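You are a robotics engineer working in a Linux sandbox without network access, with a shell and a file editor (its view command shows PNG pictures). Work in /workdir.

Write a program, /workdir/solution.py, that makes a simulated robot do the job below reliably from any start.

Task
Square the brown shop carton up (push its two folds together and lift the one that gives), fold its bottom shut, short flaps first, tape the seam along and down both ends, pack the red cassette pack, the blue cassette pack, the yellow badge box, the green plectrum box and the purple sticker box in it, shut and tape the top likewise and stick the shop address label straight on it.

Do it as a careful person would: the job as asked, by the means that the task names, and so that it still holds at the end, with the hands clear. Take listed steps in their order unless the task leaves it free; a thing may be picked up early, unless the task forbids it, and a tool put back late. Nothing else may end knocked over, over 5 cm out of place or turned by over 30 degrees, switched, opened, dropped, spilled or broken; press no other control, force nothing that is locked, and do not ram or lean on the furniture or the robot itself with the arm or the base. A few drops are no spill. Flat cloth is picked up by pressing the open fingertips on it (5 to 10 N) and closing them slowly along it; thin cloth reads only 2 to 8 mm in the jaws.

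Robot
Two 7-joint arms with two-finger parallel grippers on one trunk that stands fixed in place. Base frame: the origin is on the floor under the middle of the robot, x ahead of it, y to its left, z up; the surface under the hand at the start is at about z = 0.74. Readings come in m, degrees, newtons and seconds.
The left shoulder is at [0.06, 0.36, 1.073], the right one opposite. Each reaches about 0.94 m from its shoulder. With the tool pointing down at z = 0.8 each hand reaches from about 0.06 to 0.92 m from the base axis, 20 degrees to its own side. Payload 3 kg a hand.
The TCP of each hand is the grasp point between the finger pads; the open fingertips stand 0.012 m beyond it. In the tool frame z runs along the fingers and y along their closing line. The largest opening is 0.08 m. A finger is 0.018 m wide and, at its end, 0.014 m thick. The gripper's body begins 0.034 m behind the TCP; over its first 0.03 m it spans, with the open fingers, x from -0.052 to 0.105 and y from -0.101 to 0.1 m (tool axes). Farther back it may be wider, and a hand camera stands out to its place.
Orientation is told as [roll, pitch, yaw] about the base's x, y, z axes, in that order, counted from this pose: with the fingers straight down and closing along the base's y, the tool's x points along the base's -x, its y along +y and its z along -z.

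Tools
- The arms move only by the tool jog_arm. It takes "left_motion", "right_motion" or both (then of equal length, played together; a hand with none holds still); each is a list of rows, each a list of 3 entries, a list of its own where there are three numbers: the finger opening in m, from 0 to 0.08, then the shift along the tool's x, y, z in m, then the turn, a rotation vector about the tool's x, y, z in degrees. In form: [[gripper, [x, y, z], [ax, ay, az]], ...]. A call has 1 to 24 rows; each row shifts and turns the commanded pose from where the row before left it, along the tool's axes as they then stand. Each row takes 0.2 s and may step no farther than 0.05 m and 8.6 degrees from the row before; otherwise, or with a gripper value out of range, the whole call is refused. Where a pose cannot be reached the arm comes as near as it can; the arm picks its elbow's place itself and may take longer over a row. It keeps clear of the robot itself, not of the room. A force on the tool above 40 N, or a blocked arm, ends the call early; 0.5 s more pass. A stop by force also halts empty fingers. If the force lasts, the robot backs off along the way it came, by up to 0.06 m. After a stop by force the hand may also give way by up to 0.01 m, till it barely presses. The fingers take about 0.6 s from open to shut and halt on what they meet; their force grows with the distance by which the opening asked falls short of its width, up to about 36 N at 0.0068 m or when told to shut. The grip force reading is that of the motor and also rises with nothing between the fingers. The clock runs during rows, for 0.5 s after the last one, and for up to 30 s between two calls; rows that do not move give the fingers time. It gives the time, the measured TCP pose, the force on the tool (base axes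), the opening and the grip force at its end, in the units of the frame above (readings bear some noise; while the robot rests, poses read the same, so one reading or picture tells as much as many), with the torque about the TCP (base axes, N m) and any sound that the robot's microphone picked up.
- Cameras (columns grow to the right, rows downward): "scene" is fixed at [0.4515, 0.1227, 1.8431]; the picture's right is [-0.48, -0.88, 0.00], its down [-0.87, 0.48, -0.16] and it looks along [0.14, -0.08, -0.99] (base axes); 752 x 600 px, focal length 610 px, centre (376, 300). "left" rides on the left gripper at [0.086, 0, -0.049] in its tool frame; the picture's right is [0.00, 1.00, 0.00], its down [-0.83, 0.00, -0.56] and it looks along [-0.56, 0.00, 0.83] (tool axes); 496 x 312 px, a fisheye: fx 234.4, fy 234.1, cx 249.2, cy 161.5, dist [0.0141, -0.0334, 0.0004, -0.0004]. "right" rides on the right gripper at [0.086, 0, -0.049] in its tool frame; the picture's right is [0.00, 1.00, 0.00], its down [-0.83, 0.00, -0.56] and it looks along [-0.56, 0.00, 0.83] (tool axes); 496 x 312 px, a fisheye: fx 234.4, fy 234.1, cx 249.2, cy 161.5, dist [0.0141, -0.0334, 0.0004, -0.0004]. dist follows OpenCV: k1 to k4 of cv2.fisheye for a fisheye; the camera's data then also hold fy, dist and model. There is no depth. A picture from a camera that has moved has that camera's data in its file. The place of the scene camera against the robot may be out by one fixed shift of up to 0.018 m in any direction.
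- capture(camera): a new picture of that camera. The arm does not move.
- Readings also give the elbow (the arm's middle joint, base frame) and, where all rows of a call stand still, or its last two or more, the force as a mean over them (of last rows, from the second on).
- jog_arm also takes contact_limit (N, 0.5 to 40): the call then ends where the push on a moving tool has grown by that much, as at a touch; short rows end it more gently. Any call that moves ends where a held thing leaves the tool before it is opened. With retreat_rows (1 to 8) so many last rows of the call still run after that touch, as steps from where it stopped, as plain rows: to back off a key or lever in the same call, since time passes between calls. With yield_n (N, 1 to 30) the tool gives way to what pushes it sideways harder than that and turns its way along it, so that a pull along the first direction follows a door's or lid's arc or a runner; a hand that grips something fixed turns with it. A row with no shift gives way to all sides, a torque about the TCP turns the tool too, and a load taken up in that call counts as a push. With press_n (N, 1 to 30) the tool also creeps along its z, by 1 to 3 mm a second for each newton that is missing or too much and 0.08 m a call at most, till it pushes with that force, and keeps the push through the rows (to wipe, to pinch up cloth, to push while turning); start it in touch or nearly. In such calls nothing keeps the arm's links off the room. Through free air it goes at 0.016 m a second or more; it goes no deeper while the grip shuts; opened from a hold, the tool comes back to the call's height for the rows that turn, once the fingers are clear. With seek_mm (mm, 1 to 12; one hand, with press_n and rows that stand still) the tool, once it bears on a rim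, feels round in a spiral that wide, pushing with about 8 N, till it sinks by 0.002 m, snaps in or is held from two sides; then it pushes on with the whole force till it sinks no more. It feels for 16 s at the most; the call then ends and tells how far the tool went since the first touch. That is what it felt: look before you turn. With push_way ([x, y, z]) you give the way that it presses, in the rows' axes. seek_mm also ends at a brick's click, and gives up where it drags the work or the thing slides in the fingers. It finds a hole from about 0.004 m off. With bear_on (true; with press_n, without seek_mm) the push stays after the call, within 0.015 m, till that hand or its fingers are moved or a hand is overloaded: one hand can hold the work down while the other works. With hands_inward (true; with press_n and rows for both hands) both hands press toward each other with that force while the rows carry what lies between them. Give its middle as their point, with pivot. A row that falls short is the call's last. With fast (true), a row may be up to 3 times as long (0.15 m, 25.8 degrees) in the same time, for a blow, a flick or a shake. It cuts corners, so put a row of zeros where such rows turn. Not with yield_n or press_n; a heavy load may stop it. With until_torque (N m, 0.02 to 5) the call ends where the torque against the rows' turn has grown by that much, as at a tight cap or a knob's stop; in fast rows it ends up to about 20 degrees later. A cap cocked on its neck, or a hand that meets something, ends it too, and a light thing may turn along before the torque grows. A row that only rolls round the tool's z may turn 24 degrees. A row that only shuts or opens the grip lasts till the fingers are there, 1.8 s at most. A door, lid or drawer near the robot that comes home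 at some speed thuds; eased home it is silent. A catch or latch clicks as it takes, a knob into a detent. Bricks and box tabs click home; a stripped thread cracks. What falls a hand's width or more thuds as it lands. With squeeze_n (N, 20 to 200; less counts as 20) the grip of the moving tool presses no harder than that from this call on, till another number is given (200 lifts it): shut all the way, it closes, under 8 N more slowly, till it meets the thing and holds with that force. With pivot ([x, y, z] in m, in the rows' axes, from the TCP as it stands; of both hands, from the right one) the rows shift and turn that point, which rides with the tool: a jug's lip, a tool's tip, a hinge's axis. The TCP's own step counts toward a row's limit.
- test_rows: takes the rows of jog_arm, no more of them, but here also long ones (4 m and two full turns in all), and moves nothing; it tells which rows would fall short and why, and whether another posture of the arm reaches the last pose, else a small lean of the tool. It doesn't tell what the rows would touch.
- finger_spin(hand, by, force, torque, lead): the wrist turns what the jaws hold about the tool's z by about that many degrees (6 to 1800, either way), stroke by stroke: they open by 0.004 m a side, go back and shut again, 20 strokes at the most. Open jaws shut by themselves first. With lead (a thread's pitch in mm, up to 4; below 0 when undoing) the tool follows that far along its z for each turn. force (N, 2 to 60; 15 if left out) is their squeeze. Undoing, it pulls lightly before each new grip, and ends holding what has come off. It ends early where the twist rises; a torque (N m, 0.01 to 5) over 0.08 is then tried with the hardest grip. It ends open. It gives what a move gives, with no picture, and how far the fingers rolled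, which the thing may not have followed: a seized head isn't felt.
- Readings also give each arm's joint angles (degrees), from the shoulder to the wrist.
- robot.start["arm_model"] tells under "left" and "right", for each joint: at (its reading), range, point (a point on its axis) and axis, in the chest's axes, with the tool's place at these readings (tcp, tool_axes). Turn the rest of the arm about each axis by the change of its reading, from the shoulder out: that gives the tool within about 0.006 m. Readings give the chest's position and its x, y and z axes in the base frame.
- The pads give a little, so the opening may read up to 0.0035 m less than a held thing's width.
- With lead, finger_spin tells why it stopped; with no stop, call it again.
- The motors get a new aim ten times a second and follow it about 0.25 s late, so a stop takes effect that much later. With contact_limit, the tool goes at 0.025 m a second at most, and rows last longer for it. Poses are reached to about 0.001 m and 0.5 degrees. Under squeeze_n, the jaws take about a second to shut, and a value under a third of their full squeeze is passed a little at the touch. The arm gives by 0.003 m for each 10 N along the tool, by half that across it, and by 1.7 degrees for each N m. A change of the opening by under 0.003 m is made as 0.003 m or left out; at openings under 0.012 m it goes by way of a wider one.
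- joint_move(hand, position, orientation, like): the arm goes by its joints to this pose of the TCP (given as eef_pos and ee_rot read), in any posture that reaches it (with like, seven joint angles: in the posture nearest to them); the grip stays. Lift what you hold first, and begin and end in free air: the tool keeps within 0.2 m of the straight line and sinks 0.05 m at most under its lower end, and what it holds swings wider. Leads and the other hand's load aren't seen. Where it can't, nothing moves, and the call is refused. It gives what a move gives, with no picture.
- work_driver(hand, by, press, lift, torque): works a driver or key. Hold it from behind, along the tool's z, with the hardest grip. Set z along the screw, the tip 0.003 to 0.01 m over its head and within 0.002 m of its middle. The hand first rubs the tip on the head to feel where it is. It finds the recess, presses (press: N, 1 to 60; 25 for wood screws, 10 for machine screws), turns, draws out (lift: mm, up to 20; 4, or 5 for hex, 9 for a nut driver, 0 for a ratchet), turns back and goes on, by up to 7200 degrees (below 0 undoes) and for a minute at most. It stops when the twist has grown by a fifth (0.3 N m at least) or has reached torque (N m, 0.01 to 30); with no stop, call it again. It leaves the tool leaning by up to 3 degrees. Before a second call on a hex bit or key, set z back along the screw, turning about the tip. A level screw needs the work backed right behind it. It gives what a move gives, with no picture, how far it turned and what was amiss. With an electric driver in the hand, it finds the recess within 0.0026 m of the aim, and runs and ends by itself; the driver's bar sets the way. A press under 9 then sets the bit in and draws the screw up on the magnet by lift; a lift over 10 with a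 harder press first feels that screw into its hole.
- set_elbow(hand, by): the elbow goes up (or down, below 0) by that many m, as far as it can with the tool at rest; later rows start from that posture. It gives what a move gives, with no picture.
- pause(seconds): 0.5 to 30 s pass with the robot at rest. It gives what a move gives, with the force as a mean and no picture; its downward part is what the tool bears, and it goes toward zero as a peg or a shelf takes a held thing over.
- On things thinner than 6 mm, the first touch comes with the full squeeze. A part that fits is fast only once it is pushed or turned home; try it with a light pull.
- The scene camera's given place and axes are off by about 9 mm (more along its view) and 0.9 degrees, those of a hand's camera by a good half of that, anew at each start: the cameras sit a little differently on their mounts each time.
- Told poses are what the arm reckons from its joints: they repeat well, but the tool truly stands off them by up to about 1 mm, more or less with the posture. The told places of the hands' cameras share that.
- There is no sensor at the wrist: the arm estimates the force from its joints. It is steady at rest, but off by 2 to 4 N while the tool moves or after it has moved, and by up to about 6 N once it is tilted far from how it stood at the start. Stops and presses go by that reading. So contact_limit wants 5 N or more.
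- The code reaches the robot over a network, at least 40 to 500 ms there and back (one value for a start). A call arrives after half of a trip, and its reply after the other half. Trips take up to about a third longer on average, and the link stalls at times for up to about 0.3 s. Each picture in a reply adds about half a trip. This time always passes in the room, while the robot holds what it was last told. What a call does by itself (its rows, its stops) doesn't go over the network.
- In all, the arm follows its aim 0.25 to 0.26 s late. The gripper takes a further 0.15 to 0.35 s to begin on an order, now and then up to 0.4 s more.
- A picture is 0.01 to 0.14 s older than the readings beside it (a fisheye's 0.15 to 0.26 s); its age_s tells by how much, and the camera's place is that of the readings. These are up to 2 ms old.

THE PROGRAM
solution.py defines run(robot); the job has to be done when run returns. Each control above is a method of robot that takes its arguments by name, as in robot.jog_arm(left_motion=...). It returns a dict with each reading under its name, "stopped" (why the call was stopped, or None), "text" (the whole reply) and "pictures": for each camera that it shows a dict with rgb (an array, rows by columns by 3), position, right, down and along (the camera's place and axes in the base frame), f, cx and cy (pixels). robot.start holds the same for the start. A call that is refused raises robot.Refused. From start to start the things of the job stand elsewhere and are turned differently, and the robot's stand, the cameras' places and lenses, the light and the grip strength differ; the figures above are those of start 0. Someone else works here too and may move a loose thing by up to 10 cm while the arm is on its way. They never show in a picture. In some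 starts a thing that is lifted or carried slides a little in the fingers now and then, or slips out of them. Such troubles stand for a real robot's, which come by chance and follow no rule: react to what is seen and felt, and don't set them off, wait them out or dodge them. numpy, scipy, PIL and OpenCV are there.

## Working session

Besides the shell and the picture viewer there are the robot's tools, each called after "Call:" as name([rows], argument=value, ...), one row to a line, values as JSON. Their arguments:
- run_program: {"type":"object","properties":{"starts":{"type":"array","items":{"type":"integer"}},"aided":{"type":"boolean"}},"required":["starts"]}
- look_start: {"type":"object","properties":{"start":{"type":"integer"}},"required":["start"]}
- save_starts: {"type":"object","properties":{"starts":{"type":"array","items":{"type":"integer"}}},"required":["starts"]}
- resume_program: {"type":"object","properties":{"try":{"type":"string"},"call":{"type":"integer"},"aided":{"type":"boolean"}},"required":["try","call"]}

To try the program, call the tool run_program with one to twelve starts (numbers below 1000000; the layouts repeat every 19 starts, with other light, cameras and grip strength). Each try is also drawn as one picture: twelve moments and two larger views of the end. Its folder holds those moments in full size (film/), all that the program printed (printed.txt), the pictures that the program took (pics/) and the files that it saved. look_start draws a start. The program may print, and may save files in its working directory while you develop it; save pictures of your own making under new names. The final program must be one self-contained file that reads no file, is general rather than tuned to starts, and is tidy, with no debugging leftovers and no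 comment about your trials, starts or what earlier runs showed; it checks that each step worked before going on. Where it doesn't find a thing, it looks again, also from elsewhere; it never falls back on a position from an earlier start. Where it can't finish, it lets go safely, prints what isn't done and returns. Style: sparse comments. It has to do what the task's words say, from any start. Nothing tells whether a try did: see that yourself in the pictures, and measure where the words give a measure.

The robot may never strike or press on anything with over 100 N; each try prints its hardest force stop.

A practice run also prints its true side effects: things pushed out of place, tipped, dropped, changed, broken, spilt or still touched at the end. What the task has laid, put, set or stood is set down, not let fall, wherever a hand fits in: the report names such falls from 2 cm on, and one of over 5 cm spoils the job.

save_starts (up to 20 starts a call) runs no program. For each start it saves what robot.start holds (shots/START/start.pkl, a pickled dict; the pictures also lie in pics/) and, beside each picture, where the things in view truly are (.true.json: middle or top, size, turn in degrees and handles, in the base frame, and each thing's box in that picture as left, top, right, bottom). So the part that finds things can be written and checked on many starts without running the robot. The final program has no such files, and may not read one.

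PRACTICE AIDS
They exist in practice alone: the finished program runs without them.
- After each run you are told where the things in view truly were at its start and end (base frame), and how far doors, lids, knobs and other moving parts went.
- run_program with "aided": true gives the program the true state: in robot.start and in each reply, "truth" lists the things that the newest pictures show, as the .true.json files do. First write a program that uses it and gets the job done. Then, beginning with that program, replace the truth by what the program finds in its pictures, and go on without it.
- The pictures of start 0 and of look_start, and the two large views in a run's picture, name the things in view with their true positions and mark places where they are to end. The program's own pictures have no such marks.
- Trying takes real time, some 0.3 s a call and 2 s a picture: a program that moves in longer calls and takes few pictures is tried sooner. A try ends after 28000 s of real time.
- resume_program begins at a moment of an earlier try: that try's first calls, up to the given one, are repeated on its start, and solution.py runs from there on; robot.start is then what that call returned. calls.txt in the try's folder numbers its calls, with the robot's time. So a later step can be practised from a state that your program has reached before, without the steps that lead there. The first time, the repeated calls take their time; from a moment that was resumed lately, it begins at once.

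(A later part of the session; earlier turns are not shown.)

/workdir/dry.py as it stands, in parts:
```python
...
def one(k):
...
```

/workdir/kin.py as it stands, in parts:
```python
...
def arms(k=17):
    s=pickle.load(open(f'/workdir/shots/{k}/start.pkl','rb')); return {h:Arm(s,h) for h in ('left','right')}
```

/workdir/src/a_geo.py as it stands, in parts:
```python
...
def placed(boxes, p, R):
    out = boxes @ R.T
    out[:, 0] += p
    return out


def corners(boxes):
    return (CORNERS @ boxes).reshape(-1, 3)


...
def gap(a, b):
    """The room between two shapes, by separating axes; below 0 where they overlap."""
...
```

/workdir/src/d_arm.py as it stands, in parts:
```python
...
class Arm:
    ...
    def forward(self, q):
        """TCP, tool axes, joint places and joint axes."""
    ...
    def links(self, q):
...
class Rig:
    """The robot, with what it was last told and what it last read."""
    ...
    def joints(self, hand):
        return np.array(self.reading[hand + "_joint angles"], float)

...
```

```bash
cd /workdir; cat src/g_items.py src/f_poses.py; cat x_job.py cfg.py dev.py
```

```text
from f_poses import *
# ---------------------------------------------------------------- handling the items

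SOFT_GRIP, FULL_GRIP = 20, 200


@dataclass
class Grasp:
    """How a hand takes an item: the camera's bearing from the item's length, and the hand's lean."""
    hand: str
    side: int
    roll: float
    pitch: float
    offset: float

    @property
    def fits_carton(self):
        return self.side % 180 == 0 and self.roll == 0 and abs(self.pitch) < 12 and self.offset >= 0

    def width(self, item):
        return item.size[1 if self.side % 180 == 0 else 0]

    def pose(self, item):
        camera = heading(item.pose[2] + self.side)
        R = aim(-Z, camera)
        tall = item.size[2] > 0.045
        point = item.foot + (item.size[2] - (0.01 if tall else 0.002)) * Z
        if self.side % 180 == 0 and item.size[0] < 0.09:
            point += self.offset * item.size[0] * camera
        opening = min(0.08, self.width(item) + 0.016)
        return point, turn(R[:, 0], self.roll) @ turn(R[:, 1], self.pitch) @ R, opening


def backed(pose, by):
    return (pose[0] - by * pose[1][:, 2], *pose[1:])


class Handler(World):
    """Picks items up and sets them down."""

    def __init__(self, robot):
        super().__init__(robot)
        self.held = None
        self.place = self.keep_free = None

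    def can_reach(self, hand, pose, obstacles, room=0.004, ease=0.4):
        """Whether the hand gets to a pose, coming along its fingers."""
        way = [backed(pose, by) for by in (0.09, 0.03, 0)]
        if gap(np.concatenate([hand_shape(*p) for p in way]), obstacles) < room:
            return False
        return self.rig.arms[hand].posture(way, "down", obstacles)[1] > ease

    def grasps(self, item, obstacles):
        """The ways to take an item, best first."""
        near = "left" if item.pose[1] > -0.03 else "right"

        def cost(g):
            camera_away = heading(item.pose[2] + g.side) @ (X + SIDE[g.hand] * -Y)
            return 6 * (not g.fits_carton) + 2 * (g.hand != near) + (g.roll ** 2 + g.pitch ** 2) / 150 + camera_away / 4

        options = itertools.product(HANDS, (0, 180, 90, 270), (0, -9, 9, -18, 18), (0, -9, 9, -20, 20), (0.29, -0.1))
        for grasp in sorted((Grasp(*option) for option in options), key=cost):
            if grasp.width(item) < 0.072 and self.can_reach(grasp.hand, grasp.pose(item), obstacles):
                yield grasp

    def packing_obstacles(self, colour):
        """What will stand around an item once its turn to be packed comes."""
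        earlier = list(ITEMS)[:list(ITEMS).index(colour) + 1]
        return np.concatenate([self.obstacles("carton", *earlier), open_carton(self.place).boxes()])

    def ready_to_pack(self, colour, item):
        """Whether the item can be taken straight into the open carton."""
        obstacles = self.packing_obstacles(colour)
        grasps = (Grasp(hand, side, 0, pitch, 0.29) for pitch in (0, 9, -9) for hand in HANDS for side in (0, 180))
        return any(self.can_reach(grasp.hand, grasp.pose(item), obstacles, 0.007) for grasp in grasps)

    def loosest(self, colour):
        """The item itself if the fingers get around it, or else its nearest neighbour that they do."""
        shape = self.items[colour].boxes()
        order = sorted(self.items, key=lambda c: gap(self.items[c].boxes(), shape))
        return next((c for c in order if next(self.grasps(self.items[c], self.obstacles(c)), None)), colour)

    def refind(self, colour, views=()):
        item = views and self.find_item(colour, views)
        self.items[colour] = item or self.search(lambda v: self.find_item(colour, v))
        return self.items[colour]

    def reach_for(self, colour, grasp):
        """Goes down around an item, looking on the way; tells whether it is between the fingers."""
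        rig, hand, item = self.rig, grasp.hand, self.items[colour]
        self.home(OTHER[hand])
        self.travel(hand, (*backed(grasp.pose(item), 0.09)[:2], 0.08), "down", then=[grasp.pose(item)])
        above = rig.told[hand][0]
        seen = self.refind(colour, [self.view(hand)])
        seen.pose[2] = item.pose[2] + wrap(seen.pose[2] - item.pose[2], 180)
        if norm(rig.told[hand][0] - above) > 0.001:
            return False
        if norm((seen.pose - item.pose) / (0.008, 0.008, 8)) > 1 or not np.allclose(seen.size, item.size):
            return False
        pose = grasp.pose(seen)
        rig.move(hand, backed(pose, 0.05), step=0.014, dwell=2)
        met = rig.move(hand, pose, step=0.01, contact_limit=10)
        if not met and not misplaced(self.view(hand), seen.boxes(), colour):
            return True
        rig.move(hand, backed(pose, 0.09), step=0.012, dwell=2)
        self.refind(colour, [self.view(hand)])
        return False

    def pick(self, colour):
        rig = self.rig
        for _ in range(5):
            grasp = next(self.grasps(self.items[colour], self.obstacles(colour)), None)
            if grasp is None:
                self.refind(colour)
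            elif self.reach_for(colour, grasp):
                break
        else:
            raise Setback(f"the fingers do not get around the {ITEMS[colour][0]}")
        hand, (p, R) = grasp.hand, rig.told[grasp.hand]
        rig.fingers(hand, 0.0, squeeze_n=SOFT_GRIP)
        self.held = colour, grasp
        self.take(hand, colour, placed(self.items[colour].boxes(), -R.T @ p, R.T))
        self.check_hold()
        rig.shift(hand, 0.015 * Z, step=0.005, dwell=2)
        self.check_hold()
        rig.shift(hand, 0.065 * Z, step=0.015)
        self.check_hold()
        return grasp

    def check_hold(self):
        colour, grasp = self.held
        if abs(self.rig.width(grasp.hand) - grasp.width(self.items[colour])) > 0.007:
            raise Setback(f"the {ITEMS[colour][0]} is not in the fingers")

    def carry(self, pose, then):
        self.travel(self.held[1].hand, pose[:2], "down", then=[then])
        self.check_hold()

    def let_go(self, clear):
        colour, grasp = self.held
        rig, hand = self.rig, grasp.hand
        rig.fingers(hand, min(0.08, grasp.width(self.items[colour]) + clear))
        self.held = None
        self.leave(hand)
        rig.move(hand, backed(rig.told[hand], 0.04), step=0.012)

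    def parking_spot(self, avoid=NOTHING):
        """A free place for the held item, if possible one from which it can be taken for packing."""
        colour, grasp = self.held
        item, obstacles = self.items[colour], self.obstacles(colour)
        free = cv2.distanceTransform(self.bare.astype(np.uint8), cv2.DIST_L2, 3) * 0.01
        cells = GRID[::2, ::2][(free > 0.6 * item.size[0] + 0.01)[::2, ::2]]
        cells = cells[(cells[:, 0] < 0.8) & (cells[:, 1] * SIDE[grasp.hand] < 0.3)]
        cells = cells[np.argsort(np.linalg.norm(cells - item.foot, axis=1))]
        keep_free = np.concatenate([self.keep_free, avoid])
        for (room, choosy), cell in itertools.product(((0.035, True), (0.015, True), (0.015, False)), cells):
            for yaw in (0, 90):
                spot = replace(item, pose=np.r_[cell[:2], item.pose[2] + wrap(yaw - item.pose[2], 180)])
                shape = spot.boxes()
                if gap(shape, obstacles[1:]) < room or gap(shape, keep_free) < room / 2:
                    continue
                if self.can_reach(grasp.hand, grasp.pose(spot), obstacles, 0.008, 0.8 if choosy else 0.5):
                    if not choosy or self.ready_to_pack(colour, spot):
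                        return spot
        raise Setback("there is no free place on the table")

    def set_down(self, spot):
        colour, grasp = self.held
        pose = grasp.pose(spot)[:2]
        self.carry(lifted(pose, 0.08), pose)
        self.rig.move(grasp.hand, lifted(pose, 0.025), step=0.014)
        self.rig.move(grasp.hand, lifted(pose, -0.001), step=0.006, contact_limit=8)
        self.let_go(0.016)
        self.items[colour] = spot
        self.rig.move(grasp.hand, (*backed(pose, 0.1), 0.08), dwell=2)
        self.refind(colour, [self.view(grasp.hand)])

    def make_way(self, colour):
        """Sets an item aside, or first the neighbour that keeps the fingers from it."""
        first = self.loosest(colour)
        self.pick(first)
        self.set_down(self.parking_spot(NOTHING if first == colour else grown(self.items[colour].boxes(), 0.09)))

    def withdraw(self, hand):
        """Backs a hand off and up, gently, into free air."""
        rig = self.rig
        for _ in range(4):
            rig.told[hand] = rig.pose(hand)
            if gap(hand_shape(*rig.told[hand], rig.width(hand)), self.obstacles()) > 0.06:
                return
            try:
                rig.move(hand, backed(rig.told[hand], 0.025), step=0.01, contact_limit=15)
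                rig.shift(hand, 0.06 * Z, step=0.01, contact_limit=15)
            except Setback as setback:
                print(f"while backing off: {setback}")

    def drop_task(self):
        """After a setback: sets a held item down, or looks for it if it is gone."""
        if not self.held:
            return
        colour, grasp = self.held
        try:
            self.check_hold()
        except Setback:
            self.rig.fingers(grasp.hand, min(0.08, self.rig.width(grasp.hand) + 0.012))
            self.held = None
            self.leave(grasp.hand)
            self.withdraw(grasp.hand)
            self.rig.fingers(grasp.hand, 0.08)
            self.refind(colour, [self.view(grasp.hand)])
            return
        self.rig.told[grasp.hand] = self.rig.pose(grasp.hand)
        self.rig.shift(grasp.hand, 0.1 * Z, step=0.01)
        self.set_down(self.parking_spot())
from e_world import *
# ---------------------------------------------------------------- hand poses at the carton
# u runs along the carton from the left hand to the right one, v away from the robot.

TIP = np.array([(x, y, 0.012) for x in (-0.009, 0.009) for y in (-0.012, 0.012)])
WALL = 0.113
LID = 0.0505


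def pair(pose, carton, *args, **options):
    return {h: pose(carton, h, *args, **options) for h in HANDS}


def lifted(pose, by):
    return (pose[0] + by * Z, *pose[1:])


def apart(carton, poses, by):
    return {h: (pose[0] + by * SIDE[h] * carton.u, *pose[1:]) for h, pose in poses.items()}


def tip_at(point, R, into):
    """The pose that puts the foremost corner of the shut fingers at a point."""
    tips = TIP @ R.T
    return point - tips[np.argmax(tips @ into)], R, 0.0


def drag_pose(carton, hand, up=0.0):
    """Fingertips on top of the flat carton."""
    out = SIDE[hand] * carton.u
    return at_height(carton.centre + 0.105 * out, TABLE + 0.0205 + up), aim(-Z, out), 0.05


def fold_pose(carton, hand, angle, overlap=0.0, slide=0.0, up=0.0):
    """A hand at its fold while the carton opens to `angle` and its left fold slides to the right."""
    u, v = carton.u, carton.v
    slid = slide * (1 - cos(min(angle, 84))) / (1 - cos(84))
    fold = at_height(carton.pose, TABLE + up) + (slid - 0.11 - 0.08 * cos(carton.pose[3])) * u
    if hand == "left":
        lean = np.interp(angle, [45, 80], [0, 32])
        R = turn(v, -lean) @ aim(-Z, -u)
        height = np.interp(angle, [5, 24], [0.0012, 0.003]) + 0.018 * sin(lean)
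        return fold + (overlap - 0.003 * sin(angle)) * u + height * Z - R @ vec(-0.009, 0, 0.012), R, 0.03
    R = turn(v, -np.interp(angle, [20, 80], [0, 48])) @ aim(-Z, u)
    fold += (0.22 + 0.16 * cos(angle) - overlap) * u + (0.003 + 0.163 * sin(angle)) * Z
    return fold - R @ vec(-0.009, 0, np.interp(angle, [2, 45, 80], [0.005, 0.003, 0.002])), R, 0.03


def pinch_pose(carton, hand, point, roll, off):
    """Shut fingers against an end wall at `point`, the hand rolled about the carton's length."""
    out = SIDE[hand] * carton.u
    spin = turn(carton.u, -roll)
    p, R, _ = tip_at((WALL + off) * out, aim(0.25 * carton.v - cos(25) * out - sin(25) * Z, Z), -out)
    return point + spin @ p, spin @ R, 0.0


def shear_pose(carton, hand, angle, sharp, off=0.0):
    """Shut fingers by a corner of the upturned carton, which opens to `angle`; `sharp` picks the diagonal."""
    u, v = SIDE[hand] * carton.u, SIDE[hand] * carton.v
    along, out = cos(angle) * u + sin(angle) * v, sin(angle) * u - cos(angle) * v
    R = aim(0.25 * carton.v - cos(25) * u - sin(25) * Z, Z)
    return tip_at(carton.centre + 0.11 * u + sharp * 0.036 * along + (CARD + off) * out, R, -out)


def flip_pose(carton, hand, goal, quarter, t, off=-0.003, up=0.0):
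    """The pinched carton at share `t` of a quarter turn (or of none) on its way to `goal`."""
    now = carton.moved(*(carton.pose[:3] + t * (goal - carton.pose[:3])))
    grip = {1: (0, -0.025, 0), 0: (0, 0, 0.02), -1: (0, 0.02, 0.045) if carton.roll % 2 else (0, 0, 0.01)}[quarter]
    hull = np.array([(0, y, z) for y in (-0.083, 0.083) for z in (-0.05 if carton.sealed else -0.128, 0.128)])
    height = -(hull @ turn(X, -90 * (carton.roll + quarter * t)).T)[:, 2].min()
    point = at_height(now.pose, TABLE + height + up) + turn(Z, now.pose[2]) @ turn(X, -90 * quarter * t) @ grip
    return pinch_pose(now, hand, point, {1: -22, 0: 10, -1: 68}[quarter] + 90 * quarter * t, off)


def straddle_pose(carton, hand, angle, opening=0.08, roll=None, lift=0.0, back=0.0):
    """One finger folds the short flap to `angle`; the other stands outside the near long flap."""
    c, v, out = carton.centre, carton.v, SIDE[hand] * carton.u
    R = aim(-cos(15) * out - sin(15) * Z, Z)
    R = turn(cross(R[:, 0], v), roll or np.interp(angle, [30, 92], [18, 36])) @ R
    face, rise = cos(angle) * out + sin(angle) * Z, cos(angle) * Z - sin(angle) * out
    point = c + 0.11 * out + 0.044 * Z + np.interp(angle, [0, 90], [0.04, 0.022]) * rise
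    point += (0.003 + lift - 0.004 * sin(angle) ** 4) * face
    inner = np.sign(R[:, 1] @ v)
    tips = np.array([R @ vec(x, inner * (opening / 2 + y), 0.012) for x in (-0.009, 0.009) for y in (0, 0.0135)])
    p = point - tips[np.argmin(tips @ face)]
    return p - (0.026 + (p + tips.mean(0) - c) @ v) * v + back * out, R, opening


def seam_pose(carton, angle, along, lean, off=0.0, radius=0.066):
    """The left hand's far finger on the far long flap; once the jaws span the seam, they hold both."""
    c, u, v = carton.centre, carton.u, carton.v
    R = aim(lean * u - Z, -u)
    point = c + along * u + 0.08 * v + 0.048 * Z + radius * (cos(angle) * Z - sin(angle) * v)
    point += (0.003 + off) * (cos(angle) * v + sin(angle) * Z)
    opening = min(0.08, 2 * (point - c) @ v)
    return point - R @ vec(0.009, 0, 0.012) - opening / 2 * v, R, opening


def flap_pose(carton, hand, long, angle, side, off=0.0, up=0.0):
    """Shut fingers on a top flap that leans out by `angle`: inside it (side -1) or outside (+1)."""
    end = SIDE[hand] * carton.u
    out = SIDE[hand] * carton.v if long else end
    hinge = carton.centre + (0.08 * out + 0.048 * Z + 0.025 * end if long else 0.11 * out + 0.044 * Z)
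    rise, face = cos(angle) * Z + sin(angle) * out, side * (cos(angle) * out - sin(angle) * Z)
    lean = (0.25 if side > 0 else 0.15) if long else (0.4 if side > 0 else 0.0)
    R = aim(-Z - 0.25 * end - lean * out, end)
    corner = np.sign(R.T @ -face)[:2] * ((0, 0.0145) if long else (0.009, 0))
    point = hinge + (0.08 * rise + 0.018 * R[:, 2] if R[:, 2] @ face > 0 else 0.062 * rise) + 0.0015 * face
    if side > 0:
        off += np.interp(angle, [35, 80], [0, 0.014])
    return point - R @ vec(*corner, 0.012) + up * Z + off * side * out, R, 0.0


def gun_pose(carton, grasp, along, height, lean):
    """The pose that puts the gun's roller at a place on the seam's plane, leaning to the left."""
    u = carton.u
    axes = aim(carton.v, cos(lean) * Z - sin(lean) * u) @ DOWN
    R = axes @ grasp[1].T
    return carton.centre + along * u + height * Z - axes @ GUN_ROLLER - R @ grasp[0], R, 0.0


def roller_pose(carton, grasp, mark, lean, force=5.5, least=0.004, off=0.0):
    """The gun pressing its roller on the tape's way, allowing for how the arm gives.

    Marks below 0 are metres down the right wall, 0 to 1 is its corner, 1 to 2 the lid,
    2 to 3 the left corner, and above 3 metres down the left wall.
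    """
    angle = np.interp(mark, [0, 1, 2, 3], [0, 90, 90, 180])
    face = vec(cos(angle), sin(angle))
    place = vec(np.interp(mark, [1, 2], [0.1095, -0.1095]), 0.0475 + min(mark, 0, 3 - mark)) + (0.015 + off) * face
    stiff = vec(sin(lean + 10.8), -cos(lean + 10.8))
    give = np.outer(stiff, stiff) / 2500 + (np.eye(2) - np.outer(stiff, stiff)) / 450
    force = max(force, least / (face @ give @ face))
    return gun_pose(carton, grasp, *(place - give @ (force * face - (0, 1))), lean)


def look_pose(carton, hand, posture):
    """The hand camera looks at the carton from beyond its end."""
    if posture == "inward":
        return (*pinch_pose(carton, hand, carton.centre + 0.17 * Z, 15, 0.085)[:2], 0.0)
    out = SIDE[hand] * carton.u
    low = carton.sealed and carton.roll == UPRIGHT
    return at_height(carton.centre + 0.23 * out, 1.0 if low else 1.07), aim(-Z - 0.3 * out, out), 0.08


def work_room(place):
    """The room that the carton and the hands take near the table, from squaring to the last flap."""
    standing = Carton(np.r_[place, 90, np.zeros(8)], UPTURNED)
    lying = replace(standing, roll=LYING).moved(*lying_place(place))
    spread = Carton(np.r_[place, 90, [90] * 4, -125, -125, -110, -110], UPRIGHT, True)
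    poses = [flip_pose(lying, h, place, 1, t, off) for h in HANDS for t, off in ((0, 0.03), (0, 0), (1, 0), (1, 0.03))]
    for start, goal in ((standing, lying.pose[:3]), (lying, place)):
        sealed = replace(start, sealed=True)
        poses += [flip_pose(sealed, h, goal, -1, t, off) for h in HANDS for t in (0, 0.5, 1) for off in (0, 0.03)]
    for h in HANDS:
        poses += [straddle_pose(spread, h, a) for a in (-25, 45, 92)]
        poses += [straddle_pose(spread, h, 92, 0.034, 60, back=back) for back in (0, 0.07)]
        poses += [flap_pose(spread, h, long, 80, 1) for long in (0, 1)]
    return np.concatenate([*(hand_shape(*p) for p in poses), standing.boxes(), lying.boxes(), spread.boxes()])


def lying_place(place):
    return np.r_[place[:2] - 0.03 * heading(place[2] + 90)[:2], place[2]]


def squaring_room(flat, slide):
    poses = [fold_pose(flat, h, angle, -0.008, slide) for h in HANDS for angle in (2, 24, 45, 62, 84)]
    poses.append(fold_pose(flat, "left", 84, -0.02, slide))
    return np.concatenate([*(hand_shape(*p) for p in poses), flat.boxes()])
# dev runner: staged, with resumable states
CFG=dict(stop=99,tries=1)
exec(open('/workdir/cfg.py').read())
import types
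_m=sys.modules['sol']=types.ModuleType('sol')
for _c in (Rig,Arm,Lens,Thing,Carton,Grasp,LabelGrasp): _c.__module__='sol'; setattr(_m,_c.__name__,_c)
_U=pickle.Unpickler
def key(r): return '/workdir/states/%.2f_%.4f_%.4f.pkl'%(r['time'],r['left_eef_pos'][0],r['right_eef_pos'][1])
def nearest(r):
    import glob
    val=lambda f:np.array([float(x) for x in os.path.basename(f)[:-4].split('_')]); me=val(key(r))
    return min(glob.glob('/workdir/states/*.pkl'),key=lambda f:norm((val(f)-me)/(1,.001,.001))-os.path.getmtime(f)*1e-5)
def ctruth():
    T=SPY.T; o=''
    if 'carton' in T: t=T['carton']; o+=f"true {np.array(t['centre'])} yaw {t.get('yaw')}"+('' if 'carton' in SPY.seen else '?')
    f=lambda n:f"{T[n].get('now',-99):.0f}"+('' if n in SPY.seen else '?') if n in T else '-'
    return o+' w '+f('left wall')+' b '+' '.join(f(k+' bottom flap') for k in('left','right','back','front'))+' t '+' '.join(f(k+' top flap') for k in('left','right','back','front'))
_fit=World.fit_carton
def _fit2(self,*a):
    try: m=_fit(self,*a)
    except Setback: say(f'  fit FAILED n{SPY.n}',ctruth()); raise
    c=self.carton; e=''
    if {'left wall','right wall'}<=set(SPY.T):
        d=(tv('left wall')+tv('right wall'))/2-c.centre; e=f"err {d@c.u*1e3:.0f},{d@c.v*1e3:.0f},{d[2]*1e3:.0f},{wrap(bearing(tv('right wall')-tv('left wall'))-c.pose[2]):.1f}"+('' if {'left wall','right wall'}<=SPY.seen else '?')
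    say(f"  fit n{SPY.n} m{m:.2f} r{c.roll} {c.pose[0]:.3f} {c.pose[1]:.3f} {c.pose[2]:.1f} w{c.pose[3]:.0f}",*c.pose[4:].round().astype(int),'|',e,ctruth().split(' w ')[1]); return m
World.fit_carton=_fit2
def _trace(cls,name,show=None):
    f=getattr(cls,name)
    def g(self,*a,**k):
        r=f(self,*a,**k); say(f'  {name}{[x for x in a if isinstance(x,(str,int,float))] or ""} n{SPY.n}',show(self,r,*a) if show else ''); return r
    setattr(cls,name,g)
_trace(Folder,'plan',lambda j,r:f'{j.place} slide {j.slide} edge {j.edge:.3f} wall {j.rig.wall:.2f}')
_trace(Handler,'pick',lambda j,r,c:f"{r.hand} {r.side} {r.roll} {r.pitch} {r.offset} w{j.rig.width(r.hand):.4f}")
_trace(Handler,'refind',lambda j,r,c,*a:err(r,ITEMS[c][0])+f' {r.pose}')
for _n in('open_up','bend_corners','true_up','flip'): _trace(Folder,_n)
for _n in('fold_flaps','bend_flaps','pack'): _trace(Packer,_n)
for _n in('take_gun','pinch_seam','lay_gun'): _trace(Taper,_n)
_trace(Folder,'feel_table',lambda j,r,*a:{h:round(float(v),4) for h,v in r.items()})
_trace(Taper,'bear_on',lambda j,r,*a:f"{r:.4f} F{j.rig.force('right')-a[2]} {j.rig.sounds[-3:]}")
_trace(Taper,'run_tape',lambda j,r:f"{j.rig.sounds}")
_trace(Taper,'taped',lambda j,r,*a:r)
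_trace(Labeller,'plan_label',lambda j,r:f"{r[0]} {r[1].hand} {r[1].side} {r[1].joints.round()}")
lt=lambda j,r,*a:str({k:v for k,v in SPY.T.get('shop address label',{}).items() if k in('centre','yaw','tilt','foot_top_z')})+('' if 'shop address label' in SPY.seen else '?')
for _n in('take_label','lay_label','check_label'): _trace(Labeller,_n,lt)
_trace(World,'find_label',lambda j,r,*a:err(r,'shop address label',180,dy=90))
_trace(World,'find_gun',lambda j,r,*a:err(r,'red tape gun',360,vec(-.036,-.009,0)))
_dr=misplaced
def misplaced(v,b,c):
    r=_dr(v,b,c)
    if r: say(f'  misplaced n{SPY.n} {c}',Cover([v],b,c,0.04).counts(b))
    return r
_as=Rig.astray
def _as2(s,h):
    r=_as(s,h)
    if r and not SPY.last.get('stopped'): say(f'  astray n{SPY.n} {h} d{(s.pose(h)[0]-s.told[h][0])*1e3} rot{norm(rotvec(s.pose(h)[1].T@s.told[h][1])):.1f} F{s.force(h)} q{s.joints(h).round()}',[l[60:330] for l in SPY.last['text'].splitlines() if 'short' in l or 'reach' in l])
    return r and not CFG.get('lenient')
Rig.astray=_as2
_call=Rig.call
def _call2(s,c,**k):
    r=_call(s,c,**k)
    if c in('jog_arm','joint_move'):
        sh={h:s.shape(h) for h in HANDS}; g=gap(*sh.values()); ym=corners(sh['left'])[:,1].max(); hs=[h for h in HANDS if h+'_motion' in k or k.get('hand')==h]
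        if g<0.0 or ym>s.wall-0.015 or (r['stopped'] and 'contact_limit' not in k) or CFG.get('verbose',(0,0))[0]<=SPY.n<CFG.get('verbose',(0,0))[1]:
            say(f'   .{SPY.n} gap{g*1e3:.0f} y{ym:.2f}',*[f"{h[0].upper()} {' '.join('%.0f'%x for x in s.pose(h)[0]*1e3)} F{','.join('%.0f'%x for x in s.force(h))}"+(f" q{','.join('%.0f'%x for x in s.joints(h))}" if CFG.get('q',1) else '') for h in hs],CFG.get('extra',lambda:'')())
    return r
Rig.call=_call2
def run(robot):
    global SPY,JOB
    SPY=Spy(robot); first=0
    if robot.start['time']>0:
        d=_U(open(nearest(robot.start),'rb')).load(); job=Job.__new__(Job); job.__dict__.update(dict(gun_home=None,gun_rest=None,label_grasp=None,label_laid=False,**CFG.get('defaults',{}))); job.__dict__.update(d['job']); job.rig.wall=getattr(job.rig,'wall',0) or job.wall; job.rig.__dict__.setdefault('load',{h:NOTHING for h in HANDS}); job.__dict__.setdefault('carried',None); job.rig.robot=SPY; SPY.T={**d['T'],**SPY.T}; SPY.n=d['n']; first=d['step']
    else: job=Job(SPY)
    JOB=job
    for i,(name,step) in enumerate(job.steps()):
        if i<first: continue
        if i>CFG['stop']: break
        if i>first:
            job.rig.pause(0.5); job.rig.robot=None; os.makedirs('/workdir/states',exist_ok=True)
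            for f in(key(SPY.last),f's{i}.pkl'): pickle.dump(dict(job=job.__dict__,n=SPY.n,T=SPY.T,step=i),open(f,'wb'))
            job.rig.robot=SPY
        say(f'[{i}] {name} n{SPY.n} t{SPY.t:.0f} cpu{_time.process_time():.0f}')
        for k in range(CFG['tries']):
            try: CFG.get('hook',{}).get(i,lambda j:step())(job); break
            except Exception as e:
                tb=traceback.extract_tb(e.__traceback__); say(f'  !! n{SPY.n} {e!r}'[:200],'>'.join(f'{t.name}:{t.lineno}' for t in tb[2:]))
                if not isinstance(e,Setback) or k==CFG['tries']-1: return
            try: job.recover()
            except Setback as e: say(f'  !! recover n{SPY.n} {e!r}'[:200],'>'.join(f'{t.name}:{t.lineno}' for t in traceback.extract_tb(e.__traceback__)[1:]))
    say(f'end n{SPY.n} t{SPY.t:.0f}')
CFG.update(stop=99,tries=2)
import pickle, traceback, time as _time, os, sys
np.set_printoptions(linewidth=220,suppress=True,precision=3)
def say(*a):
    with open('log.txt','a') as f: print(*a,file=f)
class Spy:
    """counts calls, keeps truth and pictures"""
    def __init__(s,robot):
        s._r=robot; s.start=robot.start; s.Refused=robot.Refused; s.n=0; s.T={}; s.seen=set(); s.t=0; s.note(robot.start); s.last=robot.start; s.pics=[]
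    def note(s,r):
        s.seen=set(); s.t=r.get('time',s.t)
        for t in r.get('truth',[]):
            n=t['name'].replace('brown shop carton ','').replace('brown shop ',''); s.T[n]=t; s.seen.add(n)
    def __getattr__(s,name):
        if name.startswith('_'): raise AttributeError(name)
        def f(**k):
            try: r=getattr(s._r,name)(**k)
            except s.Refused as e: say('   REFUSED',name,str(e)[:200]); raise
            s.n+=1; s.note(r); s.last=r
            if r.get('stopped'): say('   STOP',s.n,r['stopped'][:120])
            return r
        return f
SPY=None
def tv(n,k='centre'): return np.array(SPY.T[n][k],float)
def err(th,n,per=180,off=vec(0,0,0),dy=0):
    if not th or n not in SPY.T: return f'{n}:-'
    t=SPY.T[n]; d=(th.foot+turn(Z,th.pose[2])@off-tv(n))*1000
    return f"{n.split()[0]}:{d[0]:.0f},{d[1]:.0f},{wrap(th.pose[2]-t.get('yaw',0)-dy,per):.0f}"+('' if n in SPY.seen else '?')
def dumpjob(job,name):
    r=job.rig.robot; job.rig.robot=None
    try: pickle.dump(dict(job=job.__dict__,n=SPY.n+getattr(SPY,'n0',0),T=SPY.T),open(f'{name}.pkl','wb'))
    finally: job.rig.robot=r
_pic=Rig.picture
def _picture(self,hand,*a):
    p=_pic(self,hand,*a); k={a:(np.array(b) if a=='rgb' else b) for a,b in p[0].items()}
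    pickle.dump(dict(pic=k,hand=hand,body=p[2],mount=p[1].mount,grey=p[1].grey,T={n:SPY.T[n] for n in SPY.seen}),open(f'p{SPY.n:04d}.pkl','wb')); return p
Rig.picture=_picture
```

```bash
cd /workdir; ls runs | tail -5; ls runs/107* | head -30; cat runs/107*/log.txt | cut -c1-220 | head -60; cat logs.sh
```

```text
104_start4
105_start1
105_start2
106_start1
107_start1
calls.txt
film
film.png
log.txt
p0532.pkl
p0550.pkl
p0557.pkl
p0558.pkl
p0561.pkl
p0573.pkl
pics
printed.txt
solution.py
[14] tape its top n528 t1071 cpu0
  find_gun n532 red:0,-0,0
  take_gun n537 
   STOP 542 stopped (right hand): the held thing left the tool; the commanded pose is now the measured one
   .542 gap331 y0.47 R 492 -308 1125 F-1,1,5 q10,-38,-0,160,-108,28,-49 
  !! n542 Setback('stopped (right hand): the held thing left the tool; the commanded pose is now the measured one') seal:2169>tape:2149>travel:1008>travel:951>swing:964
  find_gun n550 red:0,0,1
  fit n558 m0.98 r0 0.486 -0.050 -90.5 w88 90 90 90 90 136 105 40 42 | err -1,-0,0,0.2 88 b 90 90 90? 90? t 88 88 41 41
  find_gun n561 red:-0,0,0
  take_gun n566 
  fit n573 m0.99 r0 0.486 -0.049 -90.5 w88 90 90 90 90 136 105 40 41 | err -1,-0,0,0.3 88 b 90 90? 90? 90? t 88 88 41 41
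  pinch_seam n577 
  bear_on[5, 10] n580 0.0000 F[-0.2 -1.3  6.4] ['heard: rip', 'heard: rip, rip']
  bear_on[4.5, 8.5] n591 0.0000 F[-0.5  6.5  0.4] ['heard: rip, rip, rip, rip', 'heard: rip, rip, rip, rip', 'heard: rip']
  run_tape n598 ['heard: snap, rip', 'heard: snap']
   STOP 601 stopped (right hand): the held thing left the tool; the commanded pose is now the measured one
   .601 gap340 y0.48 R 505 -316 1140 F-2,-0,4 q15,-34,1,154,-81,44,-44 
  !! n601 Setback('stopped (right hand): the held thing left the tool; the commanded pose is now the measured one') seal:2169>tape:2155>return_gun:2029>travel:1008>travel:951>swing:964
n=$(ls -d runs/* | tail -1 | cut -c6-8); for d in runs/${n}_*; do echo "== $d $(date +%H:%M)"; cut -c1-${2:-220} $d/log.txt | tail -${1:-40}; done
```

```bash
cd /workdir; cat runs/107*/calls.txt | tail -150 | cut -c1-260 | grep -n -i "joint_move" | head -40
```

```text
8:459 915.1 s joint_move
9:460 917.2 s joint_move
10:461 919.2 s joint_move
15:466 928.1 s joint_move
16:467 930.5 s joint_move
18:469 937.1 s joint_move
19:470 939.0 s joint_move
23:474 954.0 s joint_move
24:475 955.7 s joint_move
25:476 958.7 s joint_move
30:481 976.0 s joint_move
32:483 980.2 s joint_move
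36:487 984.6 s joint_move
37:488 986.6 s joint_move
38:489 988.7 s joint_move
39:490 990.8 s joint_move
40:491 992.8 s joint_move
41:492 994.9 s joint_move
55:506 1025.2 s joint_move
56:507 1027.1 s joint_move
57:508 1029.0 s joint_move
58:509 1030.9 s joint_move
68:519 1056.6 s joint_move
70:521 1061.2 s joint_move
71:522 1063.3 s joint_move
72:523 1065.3 s joint_move
73:524 1067.4 s joint_move
78:529 1072.8 s joint_move
79:530 1074.8 s joint_move
87:538 1090.5 s joint_move
88:539 1092.2 s joint_move
89:540 1094.1 s joint_move
90:541 1096.2 s joint_move
91:542 1097.8 s joint_move
93:544 1102.5 s joint_move
94:545 1104.5 s joint_move
96:547 1108.7 s joint_move
97:548 1111.2 s joint_move
98:549 1113.0 s joint_move
100:551 1115.2 s joint_move
```

```bash
cd /workdir; cat dry.py | head -120; cat dr.sh; cat build.py; sed -n 535,545p runs/107_start1/calls.txt; ls runs/107_start1/film; ls states | wc -l
```

```text
"""kinematic dry run: python3 dry.py [layouts] [-v]"""
import sys,traceback,copy; sys.path.insert(0,'/workdir')
import os; os.environ['OMP_NUM_THREADS']=os.environ['OPENBLAS_NUM_THREADS']='1'
from tsee import *
import g_items,i_flaps,j_tape,functools; print=functools.partial(print,flush=True)
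class Fake:
    class Refused(Exception): pass
    def __init__(s,st):
        s.start=st; s.A={h:Arm(st,h) for h in HANDS}; s.q={h:np.array(st[h+'_joint angles'],float) for h in HANDS}; s.w={h:.08 for h in HANDS}; s.n=0; s.notes={}
        s.cmd={h:s.A[h].forward(s.q[h])[:2] for h in HANDS}; s.r=s.reply()
    def reply(s):
        r=dict(text='',stopped=None); s.n+=1
        for h in HANDS:
            p,R=s.A[h].forward(s.q[h])[:2]
            r.update({h+'_eef_pos':p,h+'_ee_rot':Rotation.from_matrix(R@DOWN).as_euler('xyz',degrees=True),h+'_force':np.zeros(3),h+'_width':s.w[h],h+'_joint angles':s.q[h].copy()})
        return r
    def note(s,what,v,lim):
        if v<lim:
            fr=[f.name for f in traceback.extract_stack() if '/src/' in f.filename and f.name not in('call','play','go','move','both','shift','fingers','<lambda>')]
            k=what+'@'+'>'.join(fr[-2:] if fr[-1]!='travel' else [x for x in fr if x!='travel'][-1:]+['T']); s.notes[k]=min(v,s.notes.get(k,9e9))
    def check(s,hs):
        j=s.job; sh={h:s.A[h].shape(s.q[h],max(s.w[h],0)) for h in HANDS}
        if os.environ.get('V') and gap(*sh.values())<-.005:
            N='slab bump cam wrist f f f f upper elbow fore plate link7'.split(); g,a,b=min((gap(sh['left'][[a]],sh['right'][[b]]),a,b) for a in range(13) for b in range(13))
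            print(s.n,[f'{f.name}:{f.lineno}' for f in traceback.extract_stack() if '/src/' in f.filename and 'd_arm' not in f.filename][-1],f'{g*1e3:.0f} L{N[a]} R{N[b]}',s.q['left'].round(),s.q['right'].round())
        s.note('arms',gap(*sh.values())*1e3,5); s.note('wall',(j.rig.wall-corners(sh['left'])[:,1].max())*1e3,15)
        for h in hs:
            s.note('slack'+h[0]+str(np.argmin(np.minimum(s.q[h]-s.A[h].low,s.A[h].high-s.q[h]))+1),s.A[h].slack(s.q[h]),3)
            s.note('feeder',gap(sh[h],j.fixtures()[2:3])*1e3,2)
            if j.gun and not any(f.name in('take_gun','return_gun','lay_gun') for f in traceback.extract_stack()) and not j.gun_grasp: s.note('gun',gap(sh[h],replace(j.gun,shape=GUN_BODY).boxes())*1e3,2)
            if not any(f.name in('pick','set_down','pack') for f in traceback.extract_stack()):
                for c,t in j.items.items(): s.note(c,gap(sh[h],t.boxes())*1e3,2)
        if j.gun_grasp and any(f.name=='run_tape' for f in traceback.extract_stack()):
            g=placed(j.rig.load['right'],*s.A['right'].forward(s.q['right'])[:2]); s.note('gunleft',gap(g,sh['left'])*1e3,0); s.note('gunthings',gap(g,j.obstacles('gun','carton'))*1e3,3)
    def jog_arm(s,**k):
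        hs=[h for h in HANDS if h+'_motion' in k]; n=len(k[hs[0]+'_motion'])
        for i in range(n):
            for h in hs:
                w,d,t=k[h+'_motion'][i]; p,R=s.cmd[h]
                if norm(d)>.05 or norm(t)>8.6 or not 0<=w<=.08: raise s.Refused(str((w,d,t)))
                s.cmd[h]=p+R@d,R@spun(t); s.w[h]=w; s.q[h]=s.A[h].follow([s.cmd[h]],s.q[h])[-1]
            if i%4==3 or i==n-1: s.check(hs)
        return s.reply()
    def joint_move(s,hand,position,orientation,like):
        s.cmd[hand]=np.array(position),tool(*orientation); q0=s.q[hand]; q1=s.A[hand].follow([s.cmd[hand]],np.array(like))[-1]
        for t in (.33,.66,1): s.q[hand]=q0+(q1-q0)*t; s.check([hand])
        return s.reply()
    def pause(s,seconds): return s.reply()
class Dry(Job):
    def survey(s): s.over_flat_carton()
    def view(s,*a): return None
    def over_flat_carton(s):
        s.rig.picture=lambda *a:None
        for index in (0,1): s.rig.go(**{h:s.lookout(h,index) for h in HANDS})
        Job.over_flat_carton(s)
    def fit_carton(s,views,guesses,slack):
        s.carton=replace(guesses[0],pose=guesses[0].pose.copy())
        if s.carton.pose[3]>20: s.carton.pose[3]=90
    def refind(s,c,v=()): return s.items[c]
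    def update_items(s,v): pass
    def find_gun(s,v): return s.gun
    def find_label(s,v): return s.label
    def check_hold(s): pass
    def check_gun(s): pass
    def holds(s,*a): return True
    def taped(s,*a): return s.carton.flaps[2]>80
    def check_label(s): s.see_carton()
    def bear_on(s,*a): return 0
    def see_flaps(s,e,*a,**k):
        s.carton.flaps[:]=e
        return Job.see_flaps(s,e,*a,**k)
if os.path.exists('/workdir/dry_extra.py'): exec(open('/workdir/dry_extra.py').read())
import k_label
class _C:
    def __init__(s,*a): pass
    def counts(s,*a): return 0,0,1
k_label.Cover=_C
g_items.misplaced=lambda *a:False
_post=Arm.posture
def post(s,poses,like,obstacles,beside=NOTHING):
    r=_post(s,poses,like,obstacles,beside)
    if r[1]<0 and any(f.name=='travel' for f in traceback.extract_stack()) and os.environ.get('D'):
        print('  posture fails',s.hand,[p[0].round(2) for p in poses],poses[0][1][:,2].round(2),poses[0][1][:,0].round(2))
        for e,w in SWIVELS[:9]:
            q=s.solve(*poses[0][:2],like,vec(e,0,-e,0,w,0,-w))
            if q is None: print('   ',e,w,None); continue
            path=s.follow(poses[1:],q,13); print('   ',e,w,q.round(),len(path),[f"{s.slack(x):.0f}j{np.argmin(np.minimum(x-s.low,s.high-x))+1}/{gap(s.links(x),obstacles)*1e3:.0f}" for x in path])
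    return r
Arm.posture=post
_as=Rig.astray
def as2(s,h):
    r=_as(s,h)
    if r and os.environ.get('D'): print('  short',h,s.pose(h)[0].round(3),s.told[h][0].round(3),round(norm(rotvec(s.pose(h)[1].T@s.told[h][1]))),s.joints(h).round())
    return r
Rig.astray=as2
def one(k):
    L=copy.deepcopy(unp('/workdir/layouts2.pkl')[k]); st=pickle.load(open(f'/workdir/shots/{k}/start.pkl','rb')); f=Fake(st); j=Dry(f); f.job=j; j.rig.reading=f.r; j.rig.told=dict(f.cmd)
    j.rig.wall=L.pop('wall'); j.__dict__.update(L); j.rig.heard=lambda x:x=='rip'; t0=time.time(); o=''
    j.carton.pose[:2]+=0.08*j.carton.u[:2]
    j.bare=L.get('bare',(GRID[...,0]>j.edge)&(GRID[...,1]<j.rig.wall-.12)&(GRID[...,0]<.8))
    for i,(name,step) in enumerate(j.steps()):
        if i>int(os.environ.get('STOP',99)): break
        try: step()
        except Exception as e:
            o=f' !! [{i}] {e!r} '+'>'.join(f'{t.name}:{t.lineno}' for t in traceback.extract_tb(e.__traceback__)[1:]); break
    return f"{k} {j.place} s{j.slide} n{f.n} {time.time()-t0:.0f}s{o} "+' '.join(f'{a}={b:.0f}' for a,b in f.notes.items())
if __name__=='__main__':
    from multiprocessing import Pool
    ks=[int(a) for a in sys.argv[1:]] or range(19)
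    for r in Pool(min(len(ks),os.cpu_count())).imap(one,ks): print(r[:int(os.environ.get('W',420))],flush=True)
printf '%s\n' "$@" | xargs -P2 -I{} sh -c 'D=1 W=400 python3 dry.py {} > /tmp/d{}.txt 2>&1'
for j in "$@"; do tail -${T:-7} /tmp/d$j.txt | sed -E 's/arms@[a-z_>T]+=-?[0-9] //g; s/arms@[a-z_>T]+=-?[0-9]$//' | cut -c1-${C:-260}; done
"""python3 build.py            -> final solution.py
   python3 build.py dev FILE   -> solution.py = all sources + dev.py + FILE"""
import sys,glob,re
src=''
for f in sorted(glob.glob('/workdir/src/[a-z]_*.py')):
    src+=re.sub(r'^from [a-z]_\w+ import \*\n','\n\n',open(f).read())
if len(sys.argv)>1:
    src+='\n'+open('/workdir/dev.py').read()+'\n'+(open(sys.argv[2]).read() if len(sys.argv)>2 else '')
compile(src,'solution.py','exec'); open('/workdir/solution.py','w').write(src); print(src.count('\n'),'lines')
535 1084.9 s jog_arm
536 1086.6 s jog_arm
537 1088.8 s jog_arm
538 1090.5 s joint_move
539 1092.2 s joint_move
540 1094.1 s joint_move
541 1096.2 s joint_move
542 1097.8 s joint_move
543 1100.4 s jog_arm
544 1102.5 s joint_move
545 1104.5 s joint_move
00_911s.png
01_962s.png
02_962s.png
03_1013s.png
04_1013s.png
05_1067s.png
06_1067s.png
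07_1124s.png
08_1124s.png
09_1184s.png
10_1184s.png
11_1234s.png
43
```

```bash
cd /workdir; cat > gt.py <<'E'
import sys; sys.path.insert(0,'/workdir')
from dry import *
import dry
k=int(sys.argv[1])
_sw=Rig.swing
def sw(s,hand,way,pose):
    if hand=='right' and len(s.load['right'])==3:
        A=s.arms[hand]; q0=s.joints(hand); print('transit',len(way))
        for q in way:
            for t in (.5,1):
                qq=q0+(q-q0)*t; p,R=A.forward(qq)[:2]; g=placed(s.load[hand],p,R); L=A.links(qq)
                print('  ',qq.round(),p.round(2),'g',(R.T@-Z).round(2),'own',[round(gap(g,L[[i]])*1e3) for i in range(5)],'low %.2f'%corners(g)[:,2].min(), 'xmin %.2f'%corners(g)[:,0].min())
            q0=q
    return _sw(s,hand,way,pose)
Rig.swing=sw
os.environ['STOP']='5'
print(one(k))
E
python3 gt.py 1
```

```text
transit 5
   [ -4.  -4.  -6. 140.  12.  31. -24.] [ 0.57 -0.45  0.99] g [ 0.25 -0.05  0.97] own [351, 451, 89, 109, 154] low 0.95 xmin 0.45
   [ -2. -17.  -8. 143.   5.  45. -17.] [ 0.52 -0.43  1.05] g [ 0.17 -0.07  0.98] own [293, 423, 87, 103, 156] low 0.99 xmin 0.40
   [ -0. -30.  -9. 146.  -1.  59. -10.] [ 0.45 -0.42  1.09] g [ 0.08 -0.05  1.  ] own [222, 389, 94, 107, 157] low 1.02 xmin 0.33
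   [  2. -43. -10. 150.  -7.  73.  -4.] [ 0.38 -0.42  1.12] g [-0.  0.  1.] own [145, 352, 104, 120, 158] low 1.03 xmin 0.26
   [  2. -43.  -8. 151. -27.  63. -13.] [ 0.42 -0.46  1.14] g [0.05 0.36 0.93] own [196, 380, 95, 110, 157] low 1.05 xmin 0.30
   [  3. -43.  -6. 151. -47.  52. -22.] [ 0.46 -0.46  1.17] g [-0.08  0.65  0.75] own [269, 408, 88, 108, 154] low 1.06 xmin 0.35
   [  4. -42.  -4. 152. -67.  42. -31.] [ 0.49 -0.43  1.2 ] g [-0.36  0.76  0.54] own [270, 435, 87, 113, 153] low 1.06 xmin 0.40
   [  4. -42.  -2. 153. -86.  31. -40.] [ 0.51 -0.38  1.21] g [-0.69  0.63  0.36] own [326, 458, 89, 139, 153] low 1.06 xmin 0.44
   [   5.  -41.   -0.  154. -106.   21.  -49.] [ 0.5  -0.32  1.2 ] g [-0.91  0.3   0.27] own [351, 474, 100, 146, 153] low 1.02 xmin 0.45
   [   5.  -41.    2.  155. -126.   10.  -58.] [ 0.48 -0.27  1.17] g [-0.94 -0.14  0.31] own [348, 483, 114, 146, 153] low 0.97 xmin 0.45
transit 4
   [ 10. -40.   3. 153. -80.  34. -57.] [ 0.5 -0.3  1.2] g [-0.83  0.39  0.4 ] own [333, 466, 97, 130, 153] low 1.02 xmin 0.44
   [  7. -41.  -1. 152. -56.  47. -39.] [ 0.48 -0.39  1.18] g [-0.41  0.66  0.64] own [271, 430, 87, 122, 153] low 1.04 xmin 0.40
   [  5. -42.  -6. 151. -32.  60. -21.] [ 0.43 -0.43  1.15] g [-0.03  0.46  0.89] own [218, 389, 92, 111, 155] low 1.05 xmin 0.32
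   [  2. -43. -10. 150.  -7.  73.  -4.] [ 0.38 -0.42  1.12] g [-0.  0.  1.] own [145, 352, 104, 120, 158] low 1.03 xmin 0.26
   [  1. -30. -10. 146.  -1.  59. -11.] [ 0.45 -0.42  1.09] g [ 0.08 -0.06  0.99] own [222, 389, 94, 107, 157] low 1.02 xmin 0.33
   [ -0. -17. -10. 143.   6.  45. -18.] [ 0.52 -0.43  1.05] g [ 0.17 -0.09  0.98] own [293, 422, 87, 104, 156] low 0.99 xmin 0.40
   [ -1.  -3. -10. 140.  13.  31. -25.] [ 0.57 -0.45  0.99] g [ 0.25 -0.07  0.97] own [351, 451, 89, 111, 154] low 0.95 xmin 0.45
   [ -2.  10.  -9. 136.  20.  17. -32.] [ 0.61 -0.48  0.92] g [0.31 0.   0.95] own [402, 471, 97, 139, 153] low 0.89 xmin 0.49
1 [  0.485  -0.06  -90.   ] s0.143 n227 9s arms@tape>run_tape=4
```

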